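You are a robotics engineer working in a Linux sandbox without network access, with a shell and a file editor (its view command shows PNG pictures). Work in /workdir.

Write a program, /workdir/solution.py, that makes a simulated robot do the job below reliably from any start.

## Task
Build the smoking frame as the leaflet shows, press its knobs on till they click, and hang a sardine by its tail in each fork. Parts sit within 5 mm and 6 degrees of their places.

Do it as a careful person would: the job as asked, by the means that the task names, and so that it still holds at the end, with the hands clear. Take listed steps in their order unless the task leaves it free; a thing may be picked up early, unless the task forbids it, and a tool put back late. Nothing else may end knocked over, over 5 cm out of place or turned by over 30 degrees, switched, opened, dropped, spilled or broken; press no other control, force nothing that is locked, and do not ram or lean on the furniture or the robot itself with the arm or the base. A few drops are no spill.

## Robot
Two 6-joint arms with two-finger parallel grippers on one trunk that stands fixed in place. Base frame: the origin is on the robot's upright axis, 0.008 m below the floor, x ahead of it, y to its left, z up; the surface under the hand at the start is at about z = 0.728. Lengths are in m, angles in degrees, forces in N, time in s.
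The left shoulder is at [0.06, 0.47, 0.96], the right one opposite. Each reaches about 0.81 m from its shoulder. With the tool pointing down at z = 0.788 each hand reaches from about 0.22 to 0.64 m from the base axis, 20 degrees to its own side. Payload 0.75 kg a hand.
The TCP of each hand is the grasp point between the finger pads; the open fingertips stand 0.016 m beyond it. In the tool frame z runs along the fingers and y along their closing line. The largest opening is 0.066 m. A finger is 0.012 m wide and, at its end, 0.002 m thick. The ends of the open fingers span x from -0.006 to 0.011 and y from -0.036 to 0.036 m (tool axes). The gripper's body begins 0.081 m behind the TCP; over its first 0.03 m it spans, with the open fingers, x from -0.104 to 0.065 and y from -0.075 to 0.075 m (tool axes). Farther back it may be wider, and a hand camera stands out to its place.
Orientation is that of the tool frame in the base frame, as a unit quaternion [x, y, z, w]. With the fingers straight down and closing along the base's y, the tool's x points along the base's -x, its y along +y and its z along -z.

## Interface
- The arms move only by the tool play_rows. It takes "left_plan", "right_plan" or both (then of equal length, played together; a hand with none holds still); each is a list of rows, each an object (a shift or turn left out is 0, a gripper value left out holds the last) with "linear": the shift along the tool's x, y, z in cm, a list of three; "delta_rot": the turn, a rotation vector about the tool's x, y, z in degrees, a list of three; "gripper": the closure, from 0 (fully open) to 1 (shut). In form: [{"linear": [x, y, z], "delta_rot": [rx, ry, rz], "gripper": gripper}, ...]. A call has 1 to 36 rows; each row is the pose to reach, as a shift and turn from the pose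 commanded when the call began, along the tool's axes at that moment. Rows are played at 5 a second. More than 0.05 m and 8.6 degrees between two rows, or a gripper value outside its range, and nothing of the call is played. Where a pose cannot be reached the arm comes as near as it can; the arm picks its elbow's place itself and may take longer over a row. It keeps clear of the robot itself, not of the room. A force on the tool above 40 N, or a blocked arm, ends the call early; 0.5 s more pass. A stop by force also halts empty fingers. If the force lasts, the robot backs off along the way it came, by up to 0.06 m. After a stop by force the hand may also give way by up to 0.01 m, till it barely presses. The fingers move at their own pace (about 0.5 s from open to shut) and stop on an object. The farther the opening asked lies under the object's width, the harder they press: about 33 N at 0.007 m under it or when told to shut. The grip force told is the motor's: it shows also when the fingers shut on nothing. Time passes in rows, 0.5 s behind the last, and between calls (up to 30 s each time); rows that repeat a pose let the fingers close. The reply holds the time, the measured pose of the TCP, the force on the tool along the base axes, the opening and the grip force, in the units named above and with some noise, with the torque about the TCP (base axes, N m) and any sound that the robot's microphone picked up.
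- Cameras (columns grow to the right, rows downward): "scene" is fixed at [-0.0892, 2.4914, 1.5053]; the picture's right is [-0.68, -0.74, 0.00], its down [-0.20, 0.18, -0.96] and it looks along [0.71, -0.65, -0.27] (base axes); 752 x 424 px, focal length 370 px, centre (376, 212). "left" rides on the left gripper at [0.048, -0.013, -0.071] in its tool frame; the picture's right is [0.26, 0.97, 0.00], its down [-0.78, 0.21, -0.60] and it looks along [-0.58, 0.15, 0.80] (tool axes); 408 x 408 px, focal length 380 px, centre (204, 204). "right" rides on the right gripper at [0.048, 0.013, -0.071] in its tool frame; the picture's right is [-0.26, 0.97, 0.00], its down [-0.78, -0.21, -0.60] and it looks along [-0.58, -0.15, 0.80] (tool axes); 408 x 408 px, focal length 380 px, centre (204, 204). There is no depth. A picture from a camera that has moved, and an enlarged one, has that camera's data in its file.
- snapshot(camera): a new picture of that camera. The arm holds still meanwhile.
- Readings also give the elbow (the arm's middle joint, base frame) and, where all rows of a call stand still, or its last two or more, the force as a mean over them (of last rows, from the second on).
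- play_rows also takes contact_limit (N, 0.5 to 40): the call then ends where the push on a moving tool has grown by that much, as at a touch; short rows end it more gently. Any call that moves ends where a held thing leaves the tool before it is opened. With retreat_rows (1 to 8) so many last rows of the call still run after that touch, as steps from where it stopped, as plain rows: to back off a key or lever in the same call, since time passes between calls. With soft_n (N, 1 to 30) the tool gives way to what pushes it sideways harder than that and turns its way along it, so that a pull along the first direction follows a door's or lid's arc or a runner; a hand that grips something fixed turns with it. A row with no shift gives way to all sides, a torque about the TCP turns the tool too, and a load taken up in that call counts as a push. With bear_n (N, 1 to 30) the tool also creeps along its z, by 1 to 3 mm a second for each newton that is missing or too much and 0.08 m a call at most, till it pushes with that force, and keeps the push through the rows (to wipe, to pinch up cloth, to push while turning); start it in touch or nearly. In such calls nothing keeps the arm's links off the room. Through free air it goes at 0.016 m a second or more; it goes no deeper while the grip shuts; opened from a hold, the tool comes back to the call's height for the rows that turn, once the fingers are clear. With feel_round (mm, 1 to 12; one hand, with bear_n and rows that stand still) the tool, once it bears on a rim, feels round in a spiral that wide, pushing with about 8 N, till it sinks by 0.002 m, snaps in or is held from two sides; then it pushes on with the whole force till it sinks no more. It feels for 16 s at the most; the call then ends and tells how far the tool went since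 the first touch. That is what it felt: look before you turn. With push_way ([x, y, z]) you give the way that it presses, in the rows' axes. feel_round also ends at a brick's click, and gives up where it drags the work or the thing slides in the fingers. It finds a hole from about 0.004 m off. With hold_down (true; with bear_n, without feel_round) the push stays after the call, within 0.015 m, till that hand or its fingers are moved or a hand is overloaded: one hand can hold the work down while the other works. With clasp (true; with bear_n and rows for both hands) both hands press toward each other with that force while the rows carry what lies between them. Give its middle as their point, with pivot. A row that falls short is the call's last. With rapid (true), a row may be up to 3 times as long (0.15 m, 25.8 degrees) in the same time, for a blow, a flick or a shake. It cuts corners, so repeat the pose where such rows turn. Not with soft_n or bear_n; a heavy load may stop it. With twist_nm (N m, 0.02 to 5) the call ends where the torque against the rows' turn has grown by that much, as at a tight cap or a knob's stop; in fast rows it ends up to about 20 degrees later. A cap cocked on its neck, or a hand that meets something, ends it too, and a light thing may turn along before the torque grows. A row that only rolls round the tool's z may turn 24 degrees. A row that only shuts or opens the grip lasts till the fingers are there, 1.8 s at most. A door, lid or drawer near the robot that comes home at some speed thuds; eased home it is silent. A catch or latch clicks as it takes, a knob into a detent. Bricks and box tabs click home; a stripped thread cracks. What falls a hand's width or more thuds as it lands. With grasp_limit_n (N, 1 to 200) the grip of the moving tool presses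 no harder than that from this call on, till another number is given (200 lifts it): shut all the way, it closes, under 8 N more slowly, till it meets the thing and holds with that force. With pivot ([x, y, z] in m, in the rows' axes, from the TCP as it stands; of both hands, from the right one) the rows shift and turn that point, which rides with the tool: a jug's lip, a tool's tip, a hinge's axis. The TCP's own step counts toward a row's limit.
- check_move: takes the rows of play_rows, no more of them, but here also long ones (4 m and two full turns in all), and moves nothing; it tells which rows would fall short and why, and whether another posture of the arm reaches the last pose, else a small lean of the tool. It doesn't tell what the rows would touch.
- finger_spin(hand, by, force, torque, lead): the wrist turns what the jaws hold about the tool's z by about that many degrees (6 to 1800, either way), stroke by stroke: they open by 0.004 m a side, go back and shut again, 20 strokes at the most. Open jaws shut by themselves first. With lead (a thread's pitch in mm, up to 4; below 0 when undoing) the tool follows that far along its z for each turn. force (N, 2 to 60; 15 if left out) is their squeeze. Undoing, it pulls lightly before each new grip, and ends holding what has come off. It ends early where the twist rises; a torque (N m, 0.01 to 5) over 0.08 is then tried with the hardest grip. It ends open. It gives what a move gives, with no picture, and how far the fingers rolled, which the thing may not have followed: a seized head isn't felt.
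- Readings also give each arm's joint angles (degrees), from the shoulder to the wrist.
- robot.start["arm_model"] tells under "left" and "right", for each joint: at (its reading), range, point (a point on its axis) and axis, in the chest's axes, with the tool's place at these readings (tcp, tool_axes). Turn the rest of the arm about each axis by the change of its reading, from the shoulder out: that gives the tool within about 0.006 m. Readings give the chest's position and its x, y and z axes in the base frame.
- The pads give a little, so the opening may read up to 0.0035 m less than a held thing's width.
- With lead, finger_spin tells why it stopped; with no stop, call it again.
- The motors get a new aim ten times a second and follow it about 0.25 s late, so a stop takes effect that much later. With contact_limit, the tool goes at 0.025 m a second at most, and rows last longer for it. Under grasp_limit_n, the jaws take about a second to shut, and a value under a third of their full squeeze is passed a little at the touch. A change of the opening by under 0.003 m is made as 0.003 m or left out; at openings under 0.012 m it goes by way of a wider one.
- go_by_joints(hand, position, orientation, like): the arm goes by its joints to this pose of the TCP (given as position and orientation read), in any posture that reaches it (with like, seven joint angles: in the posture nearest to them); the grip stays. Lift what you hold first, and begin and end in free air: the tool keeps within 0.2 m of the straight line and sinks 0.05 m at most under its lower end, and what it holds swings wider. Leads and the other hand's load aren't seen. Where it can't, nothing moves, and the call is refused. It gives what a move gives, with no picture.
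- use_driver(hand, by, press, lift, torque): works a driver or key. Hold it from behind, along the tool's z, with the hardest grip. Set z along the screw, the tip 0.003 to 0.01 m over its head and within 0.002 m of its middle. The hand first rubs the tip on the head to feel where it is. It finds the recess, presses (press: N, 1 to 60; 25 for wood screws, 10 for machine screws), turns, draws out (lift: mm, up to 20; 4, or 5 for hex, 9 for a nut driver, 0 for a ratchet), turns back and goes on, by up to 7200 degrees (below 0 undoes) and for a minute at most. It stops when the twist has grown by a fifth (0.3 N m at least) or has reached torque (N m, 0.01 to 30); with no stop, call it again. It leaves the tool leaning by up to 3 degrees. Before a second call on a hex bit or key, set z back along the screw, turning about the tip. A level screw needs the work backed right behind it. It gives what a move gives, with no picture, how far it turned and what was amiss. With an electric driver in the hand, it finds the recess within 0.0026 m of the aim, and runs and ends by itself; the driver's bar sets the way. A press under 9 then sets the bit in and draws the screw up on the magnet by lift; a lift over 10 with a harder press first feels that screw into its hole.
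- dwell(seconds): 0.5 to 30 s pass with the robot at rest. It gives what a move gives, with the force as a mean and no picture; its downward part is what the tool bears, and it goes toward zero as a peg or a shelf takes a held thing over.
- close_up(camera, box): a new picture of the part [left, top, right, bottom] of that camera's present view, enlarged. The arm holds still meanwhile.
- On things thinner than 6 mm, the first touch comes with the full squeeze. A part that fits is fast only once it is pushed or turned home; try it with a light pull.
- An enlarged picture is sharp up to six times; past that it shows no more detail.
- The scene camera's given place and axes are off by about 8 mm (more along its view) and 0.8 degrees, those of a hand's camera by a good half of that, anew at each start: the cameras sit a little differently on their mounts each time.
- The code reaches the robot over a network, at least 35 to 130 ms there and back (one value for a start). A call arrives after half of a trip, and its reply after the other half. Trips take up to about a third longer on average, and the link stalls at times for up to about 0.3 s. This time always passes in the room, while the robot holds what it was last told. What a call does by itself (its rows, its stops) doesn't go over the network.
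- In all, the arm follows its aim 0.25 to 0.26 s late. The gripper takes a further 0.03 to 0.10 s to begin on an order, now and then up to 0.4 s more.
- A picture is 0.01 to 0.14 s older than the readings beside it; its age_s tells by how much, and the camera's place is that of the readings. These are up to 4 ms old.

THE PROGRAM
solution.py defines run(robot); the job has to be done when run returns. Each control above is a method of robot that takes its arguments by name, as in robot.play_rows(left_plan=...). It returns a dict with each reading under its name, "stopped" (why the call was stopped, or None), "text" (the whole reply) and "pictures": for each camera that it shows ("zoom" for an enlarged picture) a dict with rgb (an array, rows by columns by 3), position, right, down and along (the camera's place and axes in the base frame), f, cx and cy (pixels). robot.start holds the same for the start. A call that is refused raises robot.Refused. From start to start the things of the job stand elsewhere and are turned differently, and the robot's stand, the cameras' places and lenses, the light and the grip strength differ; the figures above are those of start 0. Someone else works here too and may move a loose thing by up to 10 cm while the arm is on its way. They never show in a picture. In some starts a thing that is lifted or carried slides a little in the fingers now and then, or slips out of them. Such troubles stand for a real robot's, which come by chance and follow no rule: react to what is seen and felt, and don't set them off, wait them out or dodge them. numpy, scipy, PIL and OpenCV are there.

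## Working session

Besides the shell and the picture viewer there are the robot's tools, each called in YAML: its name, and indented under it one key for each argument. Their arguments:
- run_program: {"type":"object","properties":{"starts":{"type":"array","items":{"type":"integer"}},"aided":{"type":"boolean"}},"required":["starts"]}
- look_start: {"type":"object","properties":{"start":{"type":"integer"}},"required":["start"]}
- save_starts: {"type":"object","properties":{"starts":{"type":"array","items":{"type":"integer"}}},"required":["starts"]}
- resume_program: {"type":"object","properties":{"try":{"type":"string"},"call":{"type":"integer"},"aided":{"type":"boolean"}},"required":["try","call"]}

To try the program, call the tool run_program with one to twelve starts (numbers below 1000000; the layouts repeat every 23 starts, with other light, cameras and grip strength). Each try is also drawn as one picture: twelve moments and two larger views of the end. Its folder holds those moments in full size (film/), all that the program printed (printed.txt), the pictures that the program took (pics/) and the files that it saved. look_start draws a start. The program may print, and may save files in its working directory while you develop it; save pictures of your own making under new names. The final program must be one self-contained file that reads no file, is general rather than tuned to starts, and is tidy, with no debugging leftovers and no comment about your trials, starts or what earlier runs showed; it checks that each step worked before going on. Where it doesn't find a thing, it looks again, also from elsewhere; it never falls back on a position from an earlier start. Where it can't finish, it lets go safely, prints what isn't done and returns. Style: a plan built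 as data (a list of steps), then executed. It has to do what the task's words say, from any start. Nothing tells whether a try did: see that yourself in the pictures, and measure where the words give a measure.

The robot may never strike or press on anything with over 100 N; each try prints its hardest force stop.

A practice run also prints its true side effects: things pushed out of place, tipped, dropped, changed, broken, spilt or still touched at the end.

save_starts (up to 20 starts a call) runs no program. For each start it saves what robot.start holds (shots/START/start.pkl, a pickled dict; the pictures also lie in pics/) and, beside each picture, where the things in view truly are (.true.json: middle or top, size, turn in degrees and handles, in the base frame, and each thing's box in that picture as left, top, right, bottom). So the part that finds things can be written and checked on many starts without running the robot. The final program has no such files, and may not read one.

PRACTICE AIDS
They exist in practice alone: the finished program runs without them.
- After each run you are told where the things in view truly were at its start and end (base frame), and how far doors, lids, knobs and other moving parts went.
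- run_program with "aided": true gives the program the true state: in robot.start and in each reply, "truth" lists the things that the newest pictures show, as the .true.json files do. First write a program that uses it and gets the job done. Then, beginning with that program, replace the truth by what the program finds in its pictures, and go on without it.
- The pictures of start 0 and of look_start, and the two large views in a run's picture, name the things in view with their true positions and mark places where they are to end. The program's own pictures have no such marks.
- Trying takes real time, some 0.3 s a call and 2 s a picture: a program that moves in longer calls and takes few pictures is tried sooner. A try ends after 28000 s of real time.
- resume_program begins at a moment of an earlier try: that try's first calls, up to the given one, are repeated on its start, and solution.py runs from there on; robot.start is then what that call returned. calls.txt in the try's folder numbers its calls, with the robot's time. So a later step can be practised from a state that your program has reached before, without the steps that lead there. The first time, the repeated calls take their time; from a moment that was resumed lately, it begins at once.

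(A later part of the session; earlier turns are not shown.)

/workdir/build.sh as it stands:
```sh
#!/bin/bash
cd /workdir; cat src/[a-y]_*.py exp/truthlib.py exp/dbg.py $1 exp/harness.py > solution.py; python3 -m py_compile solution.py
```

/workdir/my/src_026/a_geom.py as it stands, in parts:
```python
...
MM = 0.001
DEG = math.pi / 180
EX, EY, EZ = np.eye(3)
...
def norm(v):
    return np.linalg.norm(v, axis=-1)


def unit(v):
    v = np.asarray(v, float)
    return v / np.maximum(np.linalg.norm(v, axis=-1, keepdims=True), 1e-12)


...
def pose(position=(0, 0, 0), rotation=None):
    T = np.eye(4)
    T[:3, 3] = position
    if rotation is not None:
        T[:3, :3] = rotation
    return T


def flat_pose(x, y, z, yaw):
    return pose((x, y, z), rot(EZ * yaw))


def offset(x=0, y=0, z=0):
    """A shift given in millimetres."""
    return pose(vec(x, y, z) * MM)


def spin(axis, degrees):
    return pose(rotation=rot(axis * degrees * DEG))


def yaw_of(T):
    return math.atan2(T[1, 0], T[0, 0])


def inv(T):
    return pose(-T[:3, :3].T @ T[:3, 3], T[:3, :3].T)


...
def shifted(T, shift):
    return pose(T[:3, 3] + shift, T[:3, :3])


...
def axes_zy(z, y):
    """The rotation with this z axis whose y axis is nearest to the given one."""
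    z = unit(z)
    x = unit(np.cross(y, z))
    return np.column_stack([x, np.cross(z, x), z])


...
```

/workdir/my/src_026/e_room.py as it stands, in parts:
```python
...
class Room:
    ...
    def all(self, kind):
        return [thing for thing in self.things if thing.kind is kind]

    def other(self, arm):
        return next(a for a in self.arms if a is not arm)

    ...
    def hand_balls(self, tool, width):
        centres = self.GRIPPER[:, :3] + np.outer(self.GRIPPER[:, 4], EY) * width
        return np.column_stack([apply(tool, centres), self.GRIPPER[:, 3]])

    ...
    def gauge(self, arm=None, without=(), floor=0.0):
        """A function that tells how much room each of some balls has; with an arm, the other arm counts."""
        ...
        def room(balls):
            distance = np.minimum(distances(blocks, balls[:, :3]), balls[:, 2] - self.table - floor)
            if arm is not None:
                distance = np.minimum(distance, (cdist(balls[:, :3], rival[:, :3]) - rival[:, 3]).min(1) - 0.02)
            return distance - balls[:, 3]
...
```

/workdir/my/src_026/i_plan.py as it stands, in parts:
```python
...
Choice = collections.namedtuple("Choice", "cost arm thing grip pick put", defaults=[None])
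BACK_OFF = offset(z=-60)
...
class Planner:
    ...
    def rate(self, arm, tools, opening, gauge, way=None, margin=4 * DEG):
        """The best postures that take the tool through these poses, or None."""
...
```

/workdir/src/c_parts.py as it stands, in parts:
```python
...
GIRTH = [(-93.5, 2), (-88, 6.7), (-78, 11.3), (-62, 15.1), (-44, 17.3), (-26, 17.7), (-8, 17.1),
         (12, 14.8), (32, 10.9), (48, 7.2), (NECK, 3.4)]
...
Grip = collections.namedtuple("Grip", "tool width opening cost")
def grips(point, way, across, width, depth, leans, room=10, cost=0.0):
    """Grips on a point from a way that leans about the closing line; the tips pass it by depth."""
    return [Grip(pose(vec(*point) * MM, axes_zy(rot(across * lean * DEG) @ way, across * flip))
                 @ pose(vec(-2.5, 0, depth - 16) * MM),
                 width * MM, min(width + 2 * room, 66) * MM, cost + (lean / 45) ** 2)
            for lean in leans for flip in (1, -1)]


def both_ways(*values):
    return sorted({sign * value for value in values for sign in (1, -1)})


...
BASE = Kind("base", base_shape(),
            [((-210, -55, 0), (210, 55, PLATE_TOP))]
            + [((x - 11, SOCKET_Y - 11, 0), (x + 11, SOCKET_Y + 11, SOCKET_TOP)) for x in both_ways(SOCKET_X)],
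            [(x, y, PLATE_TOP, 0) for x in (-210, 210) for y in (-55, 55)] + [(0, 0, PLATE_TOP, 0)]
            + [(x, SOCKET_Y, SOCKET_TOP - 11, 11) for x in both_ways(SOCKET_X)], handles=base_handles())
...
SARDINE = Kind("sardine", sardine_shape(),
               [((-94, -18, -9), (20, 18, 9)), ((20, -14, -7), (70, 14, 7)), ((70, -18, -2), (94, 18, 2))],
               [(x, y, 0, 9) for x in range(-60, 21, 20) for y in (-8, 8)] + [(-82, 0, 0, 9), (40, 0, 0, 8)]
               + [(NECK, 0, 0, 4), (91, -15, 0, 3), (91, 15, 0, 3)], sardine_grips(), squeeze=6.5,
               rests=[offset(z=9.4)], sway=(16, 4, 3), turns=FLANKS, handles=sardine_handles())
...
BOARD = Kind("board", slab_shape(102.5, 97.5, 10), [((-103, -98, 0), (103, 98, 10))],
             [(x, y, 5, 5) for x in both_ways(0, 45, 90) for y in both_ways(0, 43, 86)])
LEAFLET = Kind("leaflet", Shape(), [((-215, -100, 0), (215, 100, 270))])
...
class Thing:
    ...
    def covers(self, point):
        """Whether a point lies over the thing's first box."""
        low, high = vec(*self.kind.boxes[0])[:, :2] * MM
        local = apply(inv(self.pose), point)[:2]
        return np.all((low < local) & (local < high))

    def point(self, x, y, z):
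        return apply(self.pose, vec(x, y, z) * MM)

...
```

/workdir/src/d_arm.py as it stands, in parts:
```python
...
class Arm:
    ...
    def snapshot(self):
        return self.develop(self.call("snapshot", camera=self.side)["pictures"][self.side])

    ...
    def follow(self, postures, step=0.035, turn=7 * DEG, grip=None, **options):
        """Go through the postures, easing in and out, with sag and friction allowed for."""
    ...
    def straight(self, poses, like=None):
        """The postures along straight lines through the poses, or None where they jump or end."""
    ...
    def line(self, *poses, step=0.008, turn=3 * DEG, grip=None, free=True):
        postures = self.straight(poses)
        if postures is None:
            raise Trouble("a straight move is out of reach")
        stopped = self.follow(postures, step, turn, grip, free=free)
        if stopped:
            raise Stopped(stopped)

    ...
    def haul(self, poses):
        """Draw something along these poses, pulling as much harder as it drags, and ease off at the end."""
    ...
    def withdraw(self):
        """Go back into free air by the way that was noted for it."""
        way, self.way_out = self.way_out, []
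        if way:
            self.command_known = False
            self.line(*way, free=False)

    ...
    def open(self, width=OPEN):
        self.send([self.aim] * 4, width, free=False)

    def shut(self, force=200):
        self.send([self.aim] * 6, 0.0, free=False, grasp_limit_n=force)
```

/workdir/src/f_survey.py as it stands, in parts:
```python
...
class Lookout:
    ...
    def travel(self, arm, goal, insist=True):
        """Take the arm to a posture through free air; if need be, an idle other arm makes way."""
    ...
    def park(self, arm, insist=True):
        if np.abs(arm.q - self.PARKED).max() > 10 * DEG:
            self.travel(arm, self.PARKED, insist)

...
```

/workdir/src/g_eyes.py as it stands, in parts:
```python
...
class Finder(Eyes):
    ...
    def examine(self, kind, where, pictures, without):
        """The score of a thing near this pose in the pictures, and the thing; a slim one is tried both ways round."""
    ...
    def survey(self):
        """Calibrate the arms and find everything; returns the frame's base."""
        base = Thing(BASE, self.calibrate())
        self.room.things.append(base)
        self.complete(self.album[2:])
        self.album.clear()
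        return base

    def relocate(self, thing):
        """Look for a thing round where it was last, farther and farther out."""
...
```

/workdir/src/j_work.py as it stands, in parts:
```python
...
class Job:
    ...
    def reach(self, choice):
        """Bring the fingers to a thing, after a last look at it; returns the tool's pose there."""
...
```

```bash
cd /workdir && cat exp/e9.py exp/truthlib.py exp/t43.py exp/top.py; head -20 exp/e8.py
```

```text
def run(robot):
    L=Lookout(robot);a=L.arms[1];L.park(L.arms[0])
    Arm.feel_band=lambda *x:None
    q0=vec(30,30,60,10,55,0)*DEG
    a.by_joints(q0);a.by_joints(q0)
    rng=np.random.default_rng(0);W=vec(0,0,0,1,1,1);F=vec(.6,1.4,.9,.6,.6,.6)
    for mode in('ramp','slow','slower','dither','wdither','long'):
        a.by_joints(q0);r=[]
        for k in range(16):
            t=q0+rng.uniform(-.7,.7,6)*DEG
            if mode=='ramp': a.send([t-x*DEG for x in(0,1,2,2,1.6,1.2,.9,.6,.3,0,0,0)])
            if mode=='slow': a.send([t-x*DEG for x in np.r_[0,1,2,2,np.linspace(1.6,0,20),0,0]])
            if mode=='slower': a.send([t-x*DEG for x in np.r_[0,1,2,2,1.5,1,np.linspace(.7,0,28),0,0]])
            if mode=='dither': a.send([t+x*DEG*F for x in(0,1,1,0,-.8,-.8,.65,.65,-.5,-.5,.4,.4,-.3,-.3,.15,.15,0,0,0)])
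            if mode=='wdither': a.send([t-x*DEG for x in(0,1,2,2,1.6,1.2,.9,.6,.3,0)]+[t+x*DEG*W for x in(.7,-.6,.5,-.4,.3,-.2,.1,0,0)])
            if mode=='long': a.send([t-x*DEG for x in(0,1,2,2,1.6,1.2,.9,.6,.3)+(0,)*20])
            r.append(np.r_[(a.motors-t)/DEG,(a.nominal.forward(a.motors)-a.nominal.forward(t))[:3,3]/MM])
        print(mode,np.mean(r,0).round(2),np.std(r,0).round(2),(np.std(np.diff(r,axis=0),0)/1.41).round(2))

NAMES={'frame base':BASE,'frame post':POST,'drip trough':TROUGH,'fork bar':BAR,'lock knob':KNOB,'brined sardine':SARDINE,'bar rest':REST,'post cradle':CRADLE,'brining board':BOARD,'leaflet':LEAFLET}
def truth_thing(t,shift=0):
    k=NAMES.get(t['name'])
    if k is None: return None
    Y=flat_pose(*(vec(*t['centre'])+shift),t['yaw']*DEG)
    if k is POST: T=Y@pose(rotation=rot(-EX*t['tilt']*DEG))@pose((0,0,-.1175))
    elif k is BAR: T=Y@pose((0,.022,-.006))
    elif k is SARDINE: T=Y
    else: T=Y@pose((0,0,-t['size'][2]/2))
    return Thing(k,T)
exec(open('/workdir/exp/t31.py').read().split("if __name__")[0])
import collections
cnt=collections.Counter((s%23,round(BS[s][0,3]/.02),round(BS[s][1,3]/.02)) for s in BS if BS[s] is not None)
rows=[]
for s in UNIQ:
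    B=BS[s];o=[]
    for n,T in LAY[s%23]:
        if n!='sardine': continue
        t=Thing(SARDINE,B@T);sh=min((vec(.06,y,0) for y in(.47,-.47)),key=lambda p:norm((t.middle-p)[:2]))
        r=[norm((t.point(x,0,0)-sh)[:2]) for x in(-75,-20,60)];d=t.middle-sh
        if r[1]>.6: o.append((min(r),f'{r[0]:.3f}/{r[1]:.3f}/{r[2]:.3f} a{wrap(yaw_of(t.pose)-math.atan2(d[1],d[0]),math.pi)/DEG:+3.0f} z{(t.pose[2,3]-B[2,3])/MM:.0f}'))
    if o: rows.append((max(o)[0],s,cnt[(s%23,round(B[0,3]/.02),round(B[1,3]/.02))],' | '.join(x[1].replace('0.','.') for x in sorted(o,reverse=True)[:3])))
tot=sum(cnt.values());c=0
for r,s,n,o in sorted(rows,reverse=True): c+=n;print(f'{s:2d} L{s%23:<2d} n{n} {100*c/tot:.0f}%',o)
print(tot,len(UNIQ))
exec(open('/workdir/exp/t31.py').read().split("def one")[0])
def top(things,title,S=330,k=260):
    im=np.full((S-60,S+130,3),255,np.uint8);px=lambda p:(int((S+130)/2-p[1]*k),int(S-60-(p[0])*k))
    for y in(.47,-.47):
        cv2.circle(im,px((.06,y)),4,(0,0,0),-1);cv2.circle(im,px((.06,y)),int(.66*k),(200,200,200),1)
    cv2.line(im,px((.18,-1)),px((.18,1)),(0,0,0))
    for t in things:
        for lo,hi in t.kind.boxes:
            P=apply(t.pose,np.array(list(itertools.product(*zip(lo,hi))))*MM)
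            c={BASE:(0,0,255),SARDINE:(255,0,0),TROUGH:(0,150,0),BAR:(200,0,200),LEAFLET:(0,180,180)}.get(t.kind,(80,80,80))
            cv2.polylines(im,[cv2.convexHull(np.array([px(p) for p in P]))],True,c,1)
    cv2.putText(im,title,(3,14),0,.5,(0,0,0),1);return im
if __name__=='__main__':
    ims=[top([Thing(KN[n],BS[s]@T) for n,T in LAY[s%23]],f'{s} L{s%23}') for s in map(int,sys.argv[1:])]
    while len(ims)%3: ims.append(ims[0]*0+255)
    cv2.imwrite('my/b.png',np.vstack([np.hstack(ims[i:i+3]) for i in range(0,len(ims),3)]))

def run(robot):
    J=begin(robot)
    for s in J.frame.steps: J.do(s)
    for a in J.room.arms: J.eyes.park(a)
```

```bash
cd /workdir && python3 exp/t43.py; python3 exp/top.py 15 16 10 3 17 0 20 11 18 22 2 5; grep -l "restore\|resume" exp/*.py; ls runs | grep -v '_start[0-9]*$' | head
```

```text
26 L3  n1 1% .787/.826/.887 a-42 z8 | .686/.705/.739 a+66 z18 | .605/.631/.676 a+58 z18
80 L11 n1 2% .813/.799/.785 a+78 z12 | .755/.732/.704 a+68 z18 | .690/.669/.645 a+71 z18
18 L18 n3 6% .723/.719/.720 a-89 z12 | .563/.609/.678 a-31 z19
59 L13 n1 7% .719/.734/.762 a-70 z11 | .709/.678/.638 a-59 z18 | .731/.690/.635 a+45 z11
57 L11 n1 8% .818/.771/.705 a+34 z12 | .617/.620/.633 a-83 z18
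16 L16 n2 11% .698/.710/.735 a+73 z16 | .614/.607/.607 a+88 z19
15 L15 n3 14% .726/.711/.695 a-77 z9
17 L17 n1 16% .689/.718/.766 a-55 z13 | .653/.631/.607 a+70 z19 | .688/.650/.599 a+49 z19
10 L10 n1 17% .791/.747/.685 a+39 z13 | .747/.719/.684 a-62 z19 | .689/.661/.626 a-63 z19
 3 L3  n1 18% .680/.684/.698 a-82 z8 | .621/.613/.609 a-85 z18
65 L19 n1 19% .679/.698/.732 a-66 z8 | .715/.686/.650 a+62 z18
47 L1  n1 20% .739/.711/.675 a-62 z18 | .718/.688/.652 a-61 z18 | .637/.692/.772 a +3 z13
44 L21 n1 22% .670/.706/.764 a-45 z12 | .667/.619/.551 a+30 z19
 0 L0  n1 23% .801/.747/.669 a-12 z13 | .625/.604/.583 a+72 z19
 9 L9  n4 28% .695/.680/.667 a-78 z18 | .712/.671/.615 a+44 z13 | .629/.616/.605 a-80 z18
51 L5  n1 29% .665/.663/.668 a+88 z18
75 L6  n1 30% .659/.714/.794 a -1 z13 | .718/.681/.631 a-50 z19 | .669/.631/.580 a-49 z19
48 L2  n1 31% .657/.673/.703 a+69 z13
73 L4  n1 33% .672/.662/.655 a+83 z19 | .615/.622/.641 a+78 z11
66 L20 n1 34% .654/.650/.651 a-89 z9 | .640/.672/.724 a+51 z9
20 L20 n2 36% .649/.688/.748 a+42 z9 | .645/.649/.664 a+81 z9
49 L3  n2 39% .650/.648/.655 a-87 z8
39 L16 n1 40% .644/.660/.691 a+69 z16
 6 L6  n3 43% .642/.693/.768 a-21 z13
35 L12 n1 45% .642/.637/.640 a-90 z18 | .746/.701/.637 a+36 z8
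33 L10 n3 48% .755/.705/.634 a+27 z13 | .629/.608/.587 a-73 z19
28 L5  n1 49% .631/.634/.647 a+82 z18
 2 L2  n1 51% .627/.635/.655 a+77 z13
25 L2  n2 53% .612/.607/.608 a-89 z13
 4 L4  n3 57% .622/.612/.606 a+84 z19
22 L22 n1 58% .641/.620/.597 a-72 z19
40 L17 n3 61% .593/.636/.703 a-35 z13
21 L21 n2 64% .579/.629/.702 a-24 z12
12 L12 n2 66% .683/.640/.579 a+40 z8
23 L0  n3 70% .632/.607/.578 a-67 z19 | .703/.650/.574 a+17 z13
45 L22 n2 72% .575/.608/.661 a+50 z19
14 L14 n1 73% .573/.622/.695 a+25 z14
11 L11 n1 75% .675/.626/.558 a+31 z12
19 L19 n2 77% .645/.603/.546 a+43 z18
13 L13 n2 80% .665/.613/.536 a+17 z11
83 48
```

View /workdir/my/b.png

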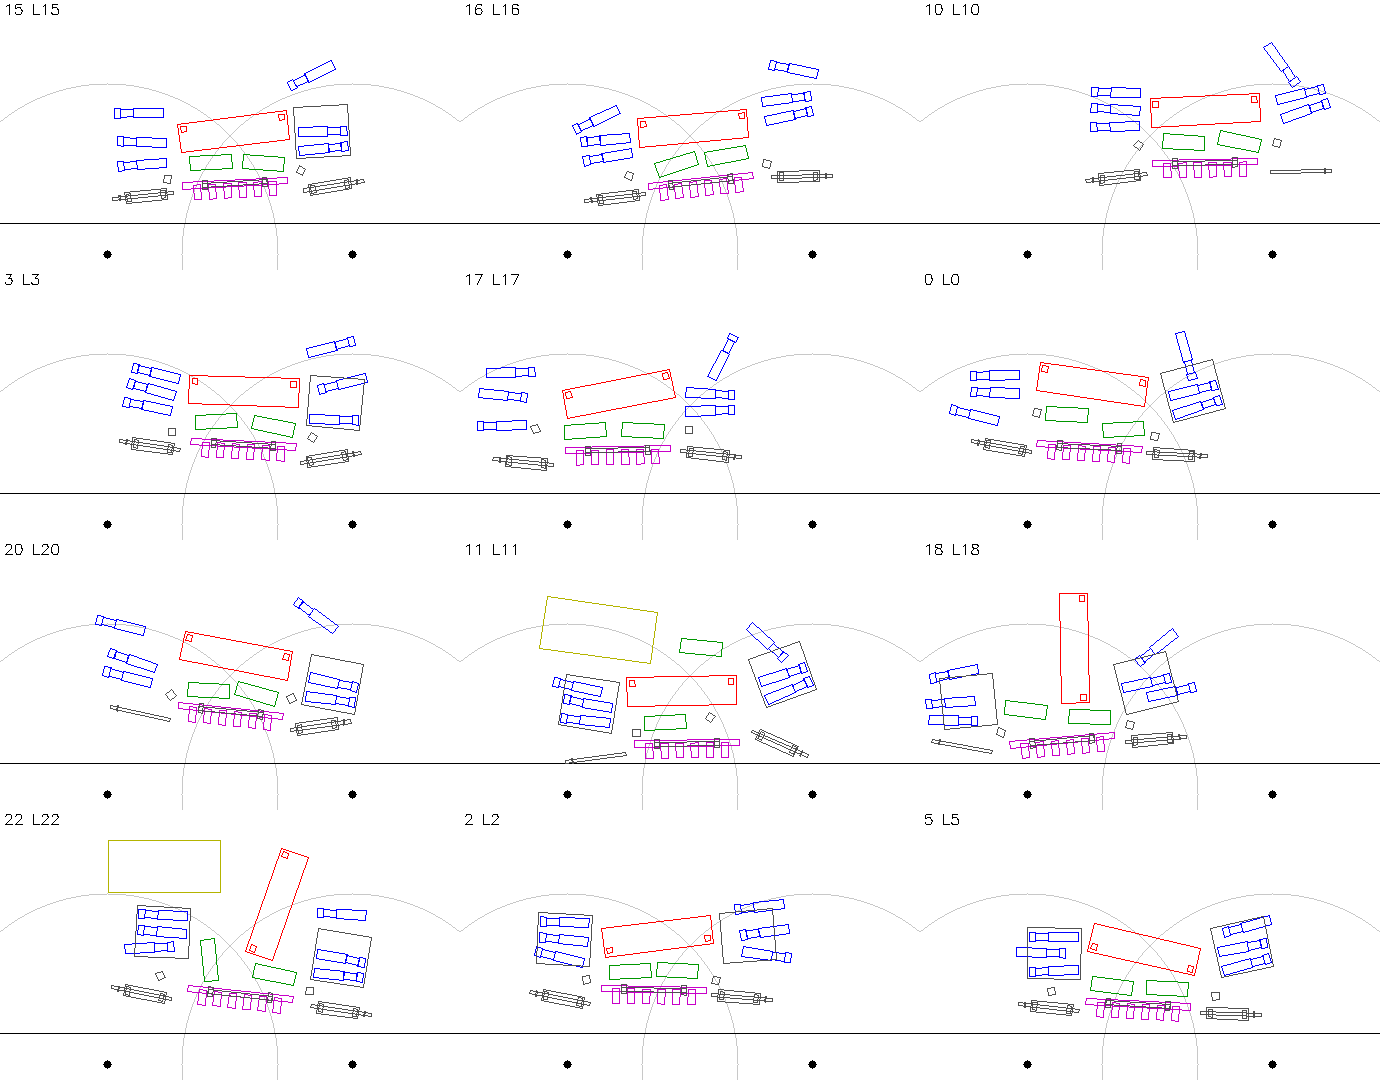

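```bash
cd /workdir && cat > exp/begin.py <<'EOF'

def known(robot):
    out=[]
    for e in robot.log:
        r=e['reply']
        if r and r.get('truth'):
            t=r['truth']; t=t if isinstance(t,list) else [x for v in t.values() for x in v]
            for x in t: out=[o for o in out if not(o['name']==x['name'] and norm(np.subtract(o['centre'],x['centre']))<0.015)]+[x]
    return out
def latest(robot,near):
    r=next(e['reply'] for e in robot.log[::-1] if e['reply'] and e['reply'].get('truth') and e['reply'].get('pictures'));t=r['truth']; t=t if isinstance(t,list) else [x for v in t.values() for x in v]
    x=min([x for x in t if 'sardine' in x['name']],key=lambda x:norm(x['centre']-near),default=None)
    return x and (x['centre'],x['yaw'],x.get('tilt'))
def begin(robot):
    J=Job(robot);E=J.eyes
    def take_stock(chart,pictures,least):
        T=[t for t in map(truth_thing,known(robot)) if t];B=[t for t in T if t.kind is BASE][0].pose;C=J.room.all(BASE)[0].pose@inv(B)
        for t in sorted(T,key=lambda t:t.kind is SARDINE):
            if t.kind in(BASE,LEAFLET): continue
            t.pose=C@t.pose
            if t.kind in(SARDINE,BOARD):
                s,u=E.examine(t.kind,t.pose,pictures,())
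                if s>.45: t=u
            J.room.things.append(t)
        return True
    E.take_stock=take_stock;J.frame.base=E.survey();del E.take_stock
    return J
EOF
cat > exp/e10.py <<'EOF'

def run(robot):
    J=begin(robot);R=J.room;P=J.planner;E=J.eyes
    far=lambda t:min(norm((t.middle-a.kin.shoulder)[:2]) for a in R.arms)
    t=max(R.all(SARDINE),key=far);arm=min(R.arms,key=lambda a:norm(t.middle-a.kin.shoulder));E.park(R.other(arm))
    def tell(w): arm.snapshot();print('@',w,robot.n,latest(robot,t.middle),'w',arm.width)
    g=R.gauge(without=[t]);opts=[]
    # top drag
    for x,lean in itertools.product((-40,-20,0,15),range(10,58,3)):
        p=t.point(x,0,0)+.009*EZ;out=unit((p-arm.kin.shoulder)*(1,1,0));y=np.cross(EZ,out)
        T=pose(p+.004*EZ,axes_zy(-EZ*math.cos(lean*DEG)+out*math.sin(lean*DEG),y))@offset(-8,0,-16)
        o=P.rate(arm,[T@BACK_OFF,T],0,g,T,margin=2.5*DEG)
        if o: opts.append((o.cost+(lean/45)**2+abs(x+20)/20,x,lean,o,out))
    if opts:
        c,x,lean,o,out=min(opts,key=lambda a:a[0]);print('top',x,lean,o.postures[1]/DEG)
        try:
            E.travel(arm,o.postures[0]);tell('before')
            T=J.reach(Choice(0,arm,t,Grip(inv(t.pose)@o.way,0,0,0),o));tell('above')
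            for d in(6,9,12,15):
                G=shifted(T,-d*MM*EZ);arm.line(G,step=.002,free=False);lag=(arm.tool-G)[2,3]/MM;print('  d',d,'lag',round(lag,1),arm.force)
                if lag>3.5: break
            arm.line(shifted(G,-.015*out),step=.002,free=False);print('  lag',(arm.tool-G)[:3,3]/MM,arm.force);tell('dragged 15')
            arm.way_out=[arm.tool@BACK_OFF];arm.withdraw();arm.open();tell('after')
            E.relocate(t)
        except Trouble as e: print('trouble',e);arm.withdraw()
    opts=[]
    for x,skews in((46,(45,)),(-70,(30,))):
        L=flat_pose(*t.point(x,0,0),yaw_of(t.pose))
        for skew,roll in itertools.product(both_ways(*skews),both_ways(0,6,12)):
            T=spin(EZ,skew)@spin(EX,roll)
            for gr in grips((0,0,-2),-T[:3,2],T[:3,1],2*np.interp(x,*zip(*GIRTH)),6,both_ways(15,30,42,52),room=30):
                tool=L@gr.tool;b=R.hand_balls(tool,gr.opening);b=b[b[:,2]<R.table+.05]
                ground=R.table+.0105*np.array([any(B.covers(p) for B in R.all(BOARD)) for p in b[:,:3]])
                up=max(0,(ground+1.3*b[:,3]+.0005-b[:,2]).max());tool=shifted(tool,up*EZ)
                o=P.rate(arm,[tool@BACK_OFF,tool],gr.opening,g,tool,margin=1.5*DEG)
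                inward=tool[:3,2]@(t.middle-tool[:3,3])<0
                if o: opts.append((o.cost+gr.cost+(up/.004)**2+(roll/8)**2+3*inward,(x,skew,roll,round(up/MM,1),inward),gr._replace(tool=inv(t.pose)@tool),o))
    if opts:
        c,info,gr,o=min(opts,key=lambda a:a[0]);print('skew',round(c,1),info,o.postures[1]/DEG,np.arcsin(o.way[2,:2])/DEG)
        try:
            T=J.reach(Choice(0,arm,t,gr,o));tell('at')
            for w in np.linspace(gr.opening,gr.width+.008,4)[1:]:
                G=shifted(T,-(.002+(gr.opening-w)/2*abs(T[2,1]))*EZ);arm.follow(arm.straight([G]),.003,DEG,w,free=False,grasp_limit_n=6.5);print('  lag',(arm.tool-G)[:3,3]/MM,arm.width)
            tell('narrow');arm.line(shifted(G,-.002*EZ),free=False);print('  lag',(arm.tool-G)[:3,3]/MM);arm.shut(6.5);tell('shut')
            out=unit((T[:3,3]-arm.kin.shoulder)*(1,1,0));B=arm.tool
            arm.haul([shifted(B,.015*EZ-d*out) for d in(.005,.02,.04)]);tell('hauled')
            arm.open(.05);arm.way_out=[arm.tool@BACK_OFF];arm.withdraw();tell('end')
        except Trouble as e: print('trouble',e)
EOF
./build.sh "exp/begin.py exp/e10.py"
```

```text
(no output)
```

run_program:
  starts: [15,16,3,17,0,18]
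  aided: true

```text
start 15: the program ran to its end; ended at 382 s after 169 calls; force stops 0; side effects: none; picture: runs/028_start15/film.png
truly, at the start (base frame, m): frame base middle [0.532, -0.014, 0.737], turned -83.0 degrees; frame post middle [0.285, 0.334, 0.736], turned 6.0 degrees; drip trough middle [0.412, 0.073, 0.731], turned -87.0 degrees; frame post middle [0.324, -0.399, 0.736], turned -171.0 degrees; drip trough middle [0.412, -0.129, 0.731], turned -95.0 degrees; fork bar middle [0.312, -0.02, 0.738], turned -87.0 degrees; brined sardine middle [0.404, 0.338, 0.738], turned 94.0 degrees; brined sardine middle [0.492, 0.339, 0.738], turned 88.0 degrees; brined sardine middle [0.603, 0.351, 0.73], turned 91.0 degrees; brined sardine middle [0.467, -0.359, 0.738], turned -84.0 degrees; brined sardine middle [0.533, -0.356, 0.738], turned -89.0 degrees; brined sardine middle [0.748, -0.313, 0.728], turned 116.0 degrees; lock knob middle [0.349, 0.241, 0.734], turned -95.0 degrees; lock knob middle [0.381, -0.273, 0.734], turned -119.0 degrees; brining board middle [0.533, -0.354, 0.724], turned -87.0 degrees; post cradle middle [0.321, -0.386, 0.728], turned -81.0 degrees
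truly, at the end (base frame, m): frame base middle [0.532, -0.014, 0.737], turned -83.0 degrees; frame post middle [0.285, 0.334, 0.736], turned 6.0 degrees; drip trough middle [0.412, 0.073, 0.731], turned -87.0 degrees; drip trough middle [0.412, -0.129, 0.731], turned -95.0 degrees; fork bar middle [0.312, -0.02, 0.738], turned -87.0 degrees; brined sardine middle [0.404, 0.338, 0.738], turned 94.0 degrees; brined sardine middle [0.492, 0.339, 0.738], turned 88.0 degrees; brined sardine middle [0.603, 0.351, 0.73], turned 91.0 degrees; brined sardine middle [0.467, -0.359, 0.738], turned -84.0 degrees; brined sardine middle [0.533, -0.356, 0.738], turned -89.0 degrees; brined sardine middle [0.741, -0.305, 0.728], turned 160.0 degrees; lock knob middle [0.349, 0.241, 0.734], turned -95.0 degrees; lock knob middle [0.381, -0.273, 0.734], turned -119.0 degrees; brining board middle [0.533, -0.354, 0.724], turned -87.0 degrees; bar rest middle [0.333, -0.019, 0.726], turned -87.0 degrees

start 16: the program ran to its end; ended at 330 s after 147 calls; force stops 0; side effects: none; picture: runs/028_start16/film.png
truly, at the start (base frame, m): frame base middle [0.545, -0.012, 0.729], turned -85.0 degrees; frame post middle [0.279, 0.288, 0.728], turned 7.0 degrees; drip trough middle [0.407, 0.051, 0.723], turned -72.0 degrees; frame post middle [0.361, -0.431, 0.728], turned -179.0 degrees; drip trough middle [0.439, -0.141, 0.723], turned -79.0 degrees; fork bar middle [0.319, -0.043, 0.73], turned -84.0 degrees; brined sardine middle [0.434, 0.316, 0.73], turned 100.0 degrees; brined sardine middle [0.5, 0.325, 0.73], turned 95.0 degrees; brined sardine middle [0.578, 0.36, 0.73], turned 115.0 degrees; brined sardine middle [0.593, -0.381, 0.73],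 turned -78.0 degrees; brined sardine middle [0.658, -0.371, 0.73], turned -83.0 degrees; brined sardine middle [0.772, -0.397, 0.727], turned 79.0 degrees; lock knob middle [0.362, 0.234, 0.726], turned 68.0 degrees; lock knob middle [0.408, -0.295, 0.726], turned -102.0 degrees; bar rest middle [0.339, -0.041, 0.718], turned -84.0 degrees; post cradle middle [0.36, -0.418, 0.72], turned -89.0 degrees
truly, at the end (base frame, m): frame base middle [0.545, -0.012, 0.729], turned -85.0 degrees; frame post middle [0.279, 0.288, 0.728], turned 7.0 degrees; drip trough middle [0.407, 0.051, 0.723], turned -72.0 degrees; frame post middle [0.361, -0.431, 0.728], turned -179.0 degrees; drip trough middle [0.439, -0.141, 0.723], turned -79.0 degrees; fork bar middle [0.319, -0.043, 0.73], turned -84.0 degrees; brined sardine middle [0.434, 0.316, 0.73], turned 100.0 degrees; brined sardine middle [0.5, 0.325, 0.73], turned 95.0 degrees; brined sardine middle [0.578, 0.36, 0.73], turned 115.0 degrees; brined sardine middle [0.593, -0.381, 0.73], turned -78.0 degrees; brined sardine middle [0.658, -0.371, 0.73], turned -83.0 degrees; brined sardine middle [0.791, -0.4, 0.72], turned 92.0 degrees; lock knob middle [0.362, 0.234, 0.726], turned 68.0 degrees; lock knob middle [0.408, -0.295, 0.726], turned -102.0 degrees; brining board middle [0.658, -0.37, 0.716], turned -81.0 degrees; post cradle middle [0.36, -0.418, 0.72], turned -89.0 degrees

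start 3: the program ran to its end; ended at 376 s after 173 calls; force stops 0; side effects: none; picture: runs/028_start3/film.png
truly, at the start (base frame, m): frame base middle [0.572, -0.054, 0.741], turned -92.0 degrees; frame post middle [0.363, 0.309, 0.74], turned -8.0 degrees; drip trough middle [0.456, 0.053, 0.734], turned -88.0 degrees; frame post middle [0.316, -0.387, 0.74], turned -171.0 degrees; drip trough middle [0.437, -0.167, 0.734], turned 78.0 degrees; fork bar middle [0.346, -0.051, 0.742], turned -93.0 degrees; brined sardine middle [0.514, 0.316, 0.741], turned 79.0 degrees; brined sardine middle [0.578, 0.301, 0.741], turned 74.0 degrees; brined sardine middle [0.642, 0.285, 0.741], turned 77.0 degrees; brined sardine middle [0.463, -0.401, 0.741], turned -92.0 degrees; brined sardine middle [0.601, -0.433, 0.741], turned 104.0 degrees; brined sardine middle [0.742, -0.388, 0.731], turned -75.0 degrees; lock knob middle [0.415, 0.223, 0.738], turned -92.0 degrees; lock knob middle [0.393, -0.318, 0.738], turned 147.0 degrees; bar rest middle [0.367, -0.052, 0.729], turned -93.0 degrees; post cradle middle [0.36, 0.297, 0.731], turned -98.0 degrees
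truly, at the end (base frame, m): frame base middle [0.572, -0.054, 0.741], turned -92.0 degrees; frame post middle [0.363, 0.309, 0.74], turned -8.0 degrees; drip trough middle [0.456, 0.053, 0.734], turned -88.0 degrees; frame post middle [0.316, -0.387, 0.74], turned -171.0 degrees; drip trough middle [0.437, -0.167, 0.734], turned 78.0 degrees; fork bar middle [0.346, -0.051, 0.742], turned -93.0 degrees; brined sardine middle [0.514, 0.316, 0.741], turned 79.0 degrees; brined sardine middle [0.578, 0.301, 0.741], turned 74.0 degrees; brined sardine middle [0.642, 0.285, 0.741], turned 77.0 degrees; brined sardine middle [0.463, -0.401, 0.741], turned -92.0 degrees; brined sardine middle [0.601, -0.433, 0.741], turned 104.0 degrees; brined sardine middle [0.732, -0.389, 0.731], turned -56.0 degrees; lock knob middle [0.415, 0.223, 0.738], turned -92.0 degrees; lock knob middle [0.393, -0.318, 0.738], turned 147.0 degrees; brining board middle [0.528, -0.405, 0.727], turned -95.0 degrees; post cradle middle [0.313, -0.375, 0.731], turned -81.0 degrees

start 17: the program ran to its end; ended at 366 s after 164 calls; force stops 0; side effects: none; picture: runs/028_start17/film.png
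truly, at the start (base frame, m): frame base middle [0.563, 0.274, 0.746], turned -79.0 degrees; frame post middle [0.3, 0.641, 0.745], turned -5.0 degrees; drip trough middle [0.419, 0.403, 0.739], turned -87.0 degrees; frame post middle [0.33, -0.081, 0.745], turned 174.0 degrees; drip trough middle [0.422, 0.181, 0.739], turned -93.0 degrees; fork bar middle [0.325, 0.278, 0.747], turned -89.0 degrees; brined sardine middle [0.44, 0.724, 0.738], turned 91.0 degrees; brined sardine middle [0.644, 0.69, 0.747], turned -89.0 degrees; brined sardine middle [0.497, -0.077, 0.747], turned -88.0 degrees; brined sardine middle [0.562, -0.078, 0.747], turned -93.0 degrees; brined sardine middle [0.704, -0.127, 0.741], turned -27.0 degrees; lock knob middle [0.426, 0.594, 0.743], turned -71.0 degrees; lock knob middle [0.422, 0.004, 0.743], turned 179.0 degrees; post cradle middle [0.33, -0.069, 0.736], turned -96.0 degrees; bar rest middle [0.345, 0.278, 0.734], turned -89.0 degrees; post cradle middle [0.298, 0.629, 0.736], turned -95.0 degrees
truly, at the end (base frame, m): frame base middle [0.563, 0.274, 0.746], turned -79.0 degrees; frame post middle [0.3, 0.641, 0.745], turned -5.0 degrees; drip trough middle [0.419, 0.403, 0.739], turned -87.0 degrees; frame post middle [0.33, -0.081, 0.745], turned 174.0 degrees; drip trough middle [0.422, 0.181, 0.739], turned -93.0 degrees; fork bar middle [0.325, 0.278, 0.747], turned -89.0 degrees; brined sardine middle [0.44, 0.724, 0.738], turned 91.0 degrees; brined sardine middle [0.556, 0.719, 0.747], turned -96.0 degrees; brined sardine middle [0.644, 0.69, 0.747], turned -89.0 degrees; brined sardine middle [0.497, -0.077, 0.747], turned -87.0 degrees; brined sardine middle [0.562, -0.078, 0.747], turned -92.0 degrees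; brined sardine middle [0.685, -0.117, 0.743], turned -1.0 degrees; lock knob middle [0.426, 0.594, 0.743], turned -71.0 degrees; lock knob middle [0.422, 0.004, 0.743], turned 179.0 degrees; brining board middle [0.563, -0.076, 0.732], turned -90.0 degrees; post cradle middle [0.33, -0.069, 0.736], turned -96.0 degrees

start 0: the program ran to its end; ended at 394 s after 177 calls; force stops 0; side effects: none; picture: runs/028_start0/film.png
truly, at the start (base frame, m): frame base middle [0.599, 0.221, 0.746], turned -98.0 degrees; frame post middle [0.359, 0.571, 0.746], turned -10.0 degrees; drip trough middle [0.484, 0.319, 0.74], turned -93.0 degrees; frame post middle [0.328, -0.104, 0.746], turned 177.0 degrees; drip trough middle [0.425, 0.102, 0.74], turned -86.0 degrees; fork bar middle [0.338, 0.234, 0.748], turned -93.0 degrees; brined sardine middle [0.48, 0.675, 0.747], turned 76.0 degrees; brined sardine middle [0.567, 0.595, 0.747], turned 88.0 degrees; brined sardine middle [0.633, 0.596, 0.747], turned 91.0 degrees; brined sardine middle [0.511, -0.182, 0.747], turned -72.0 degrees; brined sardine middle [0.575, -0.166, 0.747], turned -77.0 degrees; brined sardine middle [0.708, -0.14, 0.741], turned -165.0 degrees; lock knob middle [0.49, 0.434, 0.743], turned 166.0 degrees; lock knob middle [0.398, -0.019, 0.743], turned -99.0 degrees; post cradle middle [0.356, 0.559, 0.737], turned -100.0 degrees; bar rest middle [0.358, 0.233, 0.735], turned -93.0 degrees
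truly, at the end (base frame, m): frame base middle [0.599, 0.221, 0.746], turned -98.0 degrees; frame post middle [0.359, 0.571, 0.746], turned -10.0 degrees; drip trough middle [0.484, 0.319, 0.74], turned -93.0 degrees; frame post middle [0.328, -0.104, 0.746], turned 177.0 degrees; drip trough middle [0.425, 0.102, 0.74], turned -86.0 degrees; fork bar middle [0.338, 0.234, 0.748], turned -93.0 degrees; brined sardine middle [0.48, 0.675, 0.747], turned 76.0 degrees; brined sardine middle [0.567, 0.595, 0.747], turned 88.0 degrees; brined sardine middle [0.633, 0.596, 0.747], turned 91.0 degrees; brined sardine middle [0.511, -0.182, 0.747], turned -72.0 degrees; brined sardine middle [0.575, -0.166, 0.747], turned -77.0 degrees; brined sardine middle [0.661, -0.119, 0.748], turned -121.0 degrees; lock knob middle [0.49, 0.434, 0.743], turned 166.0 degrees; lock knob middle [0.398, -0.019, 0.743], turned -99.0 degrees; brining board middle [0.575, -0.164, 0.733], turned -75.0 degrees; post cradle middle [0.328, -0.091, 0.737], turned -93.0 degrees

start 18: the program ran to its end; ended at 353 s after 150 calls; force stops 0; side effects: none; picture: runs/028_start18/film.png
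truly, at the start (base frame, m): frame base middle [0.622, 0.29, 0.747], turned -179.0 degrees; frame post middle [0.244, 0.722, 0.747], turned -11.0 degrees; drip trough middle [0.386, 0.478, 0.741], turned -97.0 degrees; frame post middle [0.272, -0.023, 0.747], turned -175.0 degrees; drip trough middle [0.358, 0.232, 0.741], turned -92.0 degrees; fork bar middle [0.246, 0.336, 0.749], turned -85.0 degrees; brined sardine middle [0.344, 0.756, 0.748], turned -91.0 degrees; brined sardine middle [0.413, 0.768, 0.748], turned 94.0 degrees; brined sardine middle [0.523, 0.754, 0.741], turned 101.0 degrees; brined sardine middle [0.454, -0.084, 0.748], turned -78.0 degrees; brined sardine middle [0.488, 0.013, 0.748], turned -78.0 degrees; brined sardine middle [0.624, -0.025, 0.741], turned 129.0 degrees; lock knob middle [0.298, 0.572, 0.744], turned -108.0 degrees; lock knob middle [0.327, 0.076, 0.744], turned -104.0 degrees; post cradle middle [0.27, -0.01, 0.738], turned -85.0 degrees; brining board middle [0.488, 0.015, 0.734], turned -76.0 degrees
truly, at the end (base frame, m): frame base middle [0.622, 0.29, 0.747], turned -179.0 degrees; frame post middle [0.244, 0.722, 0.747], turned -11.0 degrees; drip trough middle [0.386, 0.478, 0.741], turned -97.0 degrees; frame post middle [0.272, -0.023, 0.747], turned -175.0 degrees; drip trough middle [0.358, 0.232, 0.741], turned -92.0 degrees; fork bar middle [0.246, 0.336, 0.749], turned -85.0 degrees; brined sardine middle [0.344, 0.756, 0.748], turned -91.0 degrees; brined sardine middle [0.413, 0.768, 0.748], turned 94.0 degrees; brined sardine middle [0.523, 0.754, 0.741], turned 101.0 degrees; brined sardine middle [0.454, -0.084, 0.748], turned -78.0 degrees; brined sardine middle [0.488, 0.013, 0.748],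 turned -78.0 degrees; brined sardine middle [0.625, -0.024, 0.74], turned 124.0 degrees; lock knob middle [0.298, 0.572, 0.744], turned -108.0 degrees; lock knob middle [0.327, 0.076, 0.744], turned -104.0 degrees; brining board middle [0.488, 0.015, 0.734], turned -76.0 degrees; post cradle middle [0.27, -0.01, 0.738], turned -85.0 degrees
```

```bash
cd /workdir && for s in 15 16 3 17 0 18; do echo "== $s"; grep -v '^    \|sweep\|^\[' runs/028_start$s/out.txt | sed 's/np.float64//g' | cut -c1-150; done; cat exp/pic.py
```

```text
== 15
top -20 40 [11.1643 65.9158 47.1321 -0.0894 26.6449 -0.0798]
@ before 124 ([0.748, -0.313, 0.728], 116.0, 1) w 0.0661
@ above 129 ([0.748, -0.313, 0.728], 116.0, 1) w 0.0
  d 6 lag 3.0 [-10.8  -2.    2.1]
  d 9 lag 5.2 [-4.4  0.   5.6]
  lag [-11.3439  -4.1129   6.3767] [ 9.1  2.3 -0.2]
@ dragged 15 133 ([0.741, -0.316, 0.729], 114.0, 17) w 0.0
@ after 136 ([0.745, -0.314, 0.728], 115.0, 1) w 0.0657
skew 10.9 (46, 45, -12, (10.1), np.False_) [ 22.1548  65.5982  52.4223 -43.5017  29.2726  79.1578] [-40.8824  12.    ]
@ at 153 ([0.745, -0.314, 0.728], 115.0, 1) w 0.0657
  lag [ 1.9378 -0.1714  1.9109] 0.0505
  lag [ 0.6468 -0.8453  1.0423] 0.0391
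  lag [0.63   0.5245 0.7557] 0.022
@ narrow 157 ([0.761, -0.311, 0.728], 131.0, 1) w 0.022
  lag [0.8452 1.0697 0.5933]
@ shut 160 ([0.78, -0.296, 0.728], 156.0, 4) w 0.0087
   haul [1.2 0.9 9. ] [ 0.1  -3.77  1.62 -0.32  0.02  0.04] [ 7.5  3.9 -4.3] 0.0087
   haul [0.3 1.4 2.2] [ 0.08 -4.84  2.04  0.06 -0.1  -0.01] [ 7.8  3.9 -4.7] 0.0087
   haul [ 0.5  0.6 -0. ] [ 0.14 -4.33  1.06  0.29 -0.04 -0.05] [ 6.8  3.1 -4.4] 0.0087
   haul [0.7 0.5 0.2] [ 0.2  -3.84  0.06  0.45  0.02 -0.1 ] [ 3.6  0.7 -3.7] 0.0087
@ hauled 166 ([0.742, -0.305, 0.731], 160.0, 4) w 0.0084
@ end 169 ([0.741, -0.305, 0.728], 160.0, 1) w 0.0502
== 16
top -20 40 [ 4.0782 63.272  52.4596  0.0658 24.2757 -0.145 ]
@ before 123 ([0.772, -0.397, 0.727], 79.0, 17) w 0.0659
@ above 129 ([0.772, -0.397, 0.727], 79.0, 17) w 0.0
  d 6 lag 0.3 [-5.1 -1.5  4.5]
  d 9 lag 3.8 [-5.   0.3  3.3]
  lag [-13.0328   0.1458   3.7937] [ 7.   1.5 -0.9]
@ dragged 15 133 ([0.763, -0.397, 0.732], 78.0, 17) w 0.0
@ after 136 ([0.791, -0.4, 0.72], 92.0, 1) w 0.0656
== 3
top -20 40 [ 9.3493 62.7717 52.1638 -0.1216 24.6646  0.0064]
@ before 117 ([0.742, -0.388, 0.731], -75.0, 1) w 0.066
@ above 123 ([0.742, -0.388, 0.731], -75.0, 1) w 0.0
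  d 6 lag 2.8 [1.8 0.8 2. ]
  d 9 lag 5.5 [-4.9 -1.1  4.5]
  lag [-12.7543  -3.7073   4.8652] [ 7.6  0.6 -1.3]
@ dragged 15 127 ([0.736, -0.39, 0.734], -75.0, 30) w 0.0
@ after 130 ([0.742, -0.388, 0.731], -76.0, 1) w 0.066
skew 19.0 (46, 45, 12, (11.7), np.True_) [ 11.0683  68.1475  51.192  -66.2217  27.3071  98.9684] [-50.425  12.   ]
@ at 157 ([0.742, -0.388, 0.731], -76.0, 1) w 0.0657
  lag [ 0.6775 -0.4685  2.8206] 0.0524
  lag [ 1.8696 -1.5018  2.7933] 0.0385
  lag [ 0.566  -2.1946  2.8422] 0.0238
@ narrow 161 ([0.741, -0.389, 0.731], -71.0, 4) w 0.0238
  lag [2.3689 0.0153 4.1473]
@ shut 164 ([0.736, -0.39, 0.731], -59.0, 4) w 0.0145
   haul [ 3.2  0.7 10.4] [ 0.04 -2.64 -1.53  0.75  0.13 -0.09] [ 8.1  1.3 -5. ] 0.0
   haul [-1.7  2.6  1. ] [ 0.31 -4.34  0.99  0.28  0.09 -0.01] [ 6.4  0.8 -4.1] 0.0
   haul [-0.7 -0.  -0.5] [ 0.32 -4.58  2.07 -0.3   0.07  0.07] [ 6.4  1.2 -3.5] 0.0
   haul [ 0.6 -0.8 -0.8] [ 0.22 -3.86  1.57 -0.55  0.05  0.11] [ 7.4  0.9 -3.6] 0.0
@ hauled 170 ([0.732, -0.389, 0.731], -56.0, 1) w 0.0
@ end 173 ([0.732, -0.389, 0.731], -56.0, 1) w 0.0497
== 17
top -20 43 [28.876  65.1342 46.3548  0.4236 25.1423 -0.3628]
@ before 117 ([0.704, -0.127, 0.741], -27.0, 7) w 0.066
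@ above 122 ([0.704, -0.127, 0.741], -27.0, 7) w 0.0
  d 6 lag 2.4 [-6.7 -3.3  2.1]
  d 9 lag 5.0 [-6.4 -4.2  3.3]
  lag [-11.8465  -8.5616   1.9628] [ 9.3  4.5 -2.2]
@ dragged 15 126 ([0.704, -0.126, 0.741], -27.0, 7) w 0.0
@ after 129 ([0.704, -0.125, 0.741], -28.0, 7) w 0.066
skew 3.6 (-70, 30, 6, (4.3), np.False_) [ 37.914   64.1865  50.9861 -38.0712  31.591   64.7767] [-41.718   6.   ]
@ at 148 ([0.704, -0.125, 0.741], -28.0, 7) w 0.066
  lag [1.4113 1.2649 1.092 ] 0.0548
  lag [1.3611 0.2437 0.8479] 0.0457
  lag [0.7603 0.1606 1.079 ] 0.034
@ narrow 152 ([0.712, -0.116, 0.741], -20.0, 7) w 0.034
  lag [ 1.116  -0.3914  0.6027]
@ shut 155 ([0.719, -0.104, 0.74], -7.0, 6) w 0.0272
   haul [1.4 1.  8.6] [ 0.05 -3.18  0.91 -0.29  0.    0.03] [ 7.1  4.8 -3.5] 0.0262
   haul [-1.3  2.8  1.3] [ 0.25 -4.06  1.91 -0.34 -0.16  0.05] [ 6.8  5.4 -4.3] 0.0262
   haul [ 0.9 -0.6  1.1] [ 0.12 -4.36  1.57 -0.04 -0.14 -0.01] [ 4.9  4.4 -3.9] 0.026
   haul [ 0.9 -0.8  0.5] [ 0.01 -4.33  1.05  0.21 -0.09 -0.08] [ 4.1  2.8 -4.9] 0.026
@ hauled 161 ([0.685, -0.117, 0.748], -1.0, 11) w 0.026
@ end 164 ([0.685, -0.117, 0.743], -1.0, 8) w 0.05
== 0
top 15 43 [27.2383 66.8591 44.0592 -0.0298 26.1515  0.0642]
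@ before 124 ([0.708, -0.14, 0.741], -165.0, 4) w 0.0659
@ above 130 ([0.708, -0.14, 0.741], -165.0, 4) w 0.0
  d 6 lag 1.9 [-1.6  0.   2.5]
  d 9 lag 4.6 [-3.7 -1.4  2.8]
  lag [-11.2448  -7.3662   4.5662] [ 8.5  4.2 -1.3]
@ dragged 15 134 ([0.708, -0.139, 0.741], -165.0, 4) w 0.0
@ after 137 ([0.708, -0.139, 0.741], -165.0, 4) w 0.0659
skew 7.9 (46, 45, 0, (7.2), np.False_) [ 20.4633  68.1073  44.0479  40.8686  40.9233 -64.9559] [-42.   0.]
@ at 161 ([0.708, -0.139, 0.741], -165.0, 4) w 0.0659
  lag [0.5998 0.3057 0.5982] 0.0512
  lag [0.3261 0.6706 0.6405] 0.0381
  lag [0.3483 0.9555 0.3798] 0.0234
@ narrow 165 ([0.701, -0.12, 0.741], -145.0, 4) w 0.0234
  lag [0.3549 1.0667 0.4069]
@ shut 168 ([0.697, -0.101, 0.74], -123.0, 8) w 0.0099
   haul [ 1.3  0.7 10.1] [-0.02 -4.28  2.03  0.28 -0.03 -0.03] [ 9.2  3.2 -3.7] 0.0096
   haul [ 1.3 -1.8  1.9] [-0.26 -4.81  1.88  0.29  0.02 -0.05] [ 8.3  3.  -3.5] 0.0096
   haul [-0.2 -0.8 -1.3] [-0.32 -4.78  2.93  0.65 -0.09 -0.09] [ 8.   2.9 -4. ] 0.0096
   haul [ 0.4 -0.3 -1.4] [-0.34 -4.07  2.63  0.7  -0.13 -0.08] [ 4.5  2.2 -2.9] 0.0096
@ hauled 174 ([0.659, -0.119, 0.748], -122.0, 8) w 0.0096
@ end 177 ([0.661, -0.119, 0.748], -121.0, 13) w 0.0496
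== 18
top -20 43 [37.1919 65.2977 47.2515 -0.5703 24.1676  0.3754]
@ before 125 ([0.624, -0.025, 0.741], 129.0, 3) w 0.066
@ above 130 ([0.624, -0.025, 0.741], 129.0, 3) w 0.0
  d 6 lag 2.7 [-5.5 -3.5  3.3]
  d 9 lag 5.0 [-4.9 -2.3  3.4]
  lag [-9.6947 -9.6863  4.5953] [ 6.8  4.6 -1.4]
@ dragged 15 134 ([0.622, -0.027, 0.743], 123.0, 20) w 0.0
@ after 137 ([0.625, -0.024, 0.74], 124.0, 1) w 0.066
"""pic.py run n[:cam] ... : raw pictures"""
import sys; sys.path.insert(0,'/workdir')
from dev import *
import glob
out=[]
for a in sys.argv[1:]:
    if 'start' in a: I=pickle.load(open(glob.glob(f'/workdir/runs/{a}/**/imgs.pkl',recursive=True)[0],'rb'));continue
    n,_,c=a.partition(':')
    for (k,cam),b in I.items():
        if k==int(n) and (cam[0]==c or not c and cam!='scene'):
            im=cv2.imdecode(np.frombuffer(b,np.uint8),1)
            if cam=='scene': im=im[120:340,270:490]
            im=cv2.resize(im,(350,350),interpolation=cv2.INTER_AREA);cv2.putText(im,f'{n} {cam}',(3,16),0,.6,(255,255,0),2);out.append(im)
mont('/workdir/my/a.png',out,4)
```

```bash
cd /workdir && python3 exp/pic.py 028_start3 157 161 164 170 028_start15 153 157 160 166 028_start0 161 165 168 174
```

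```text
(no output)
```

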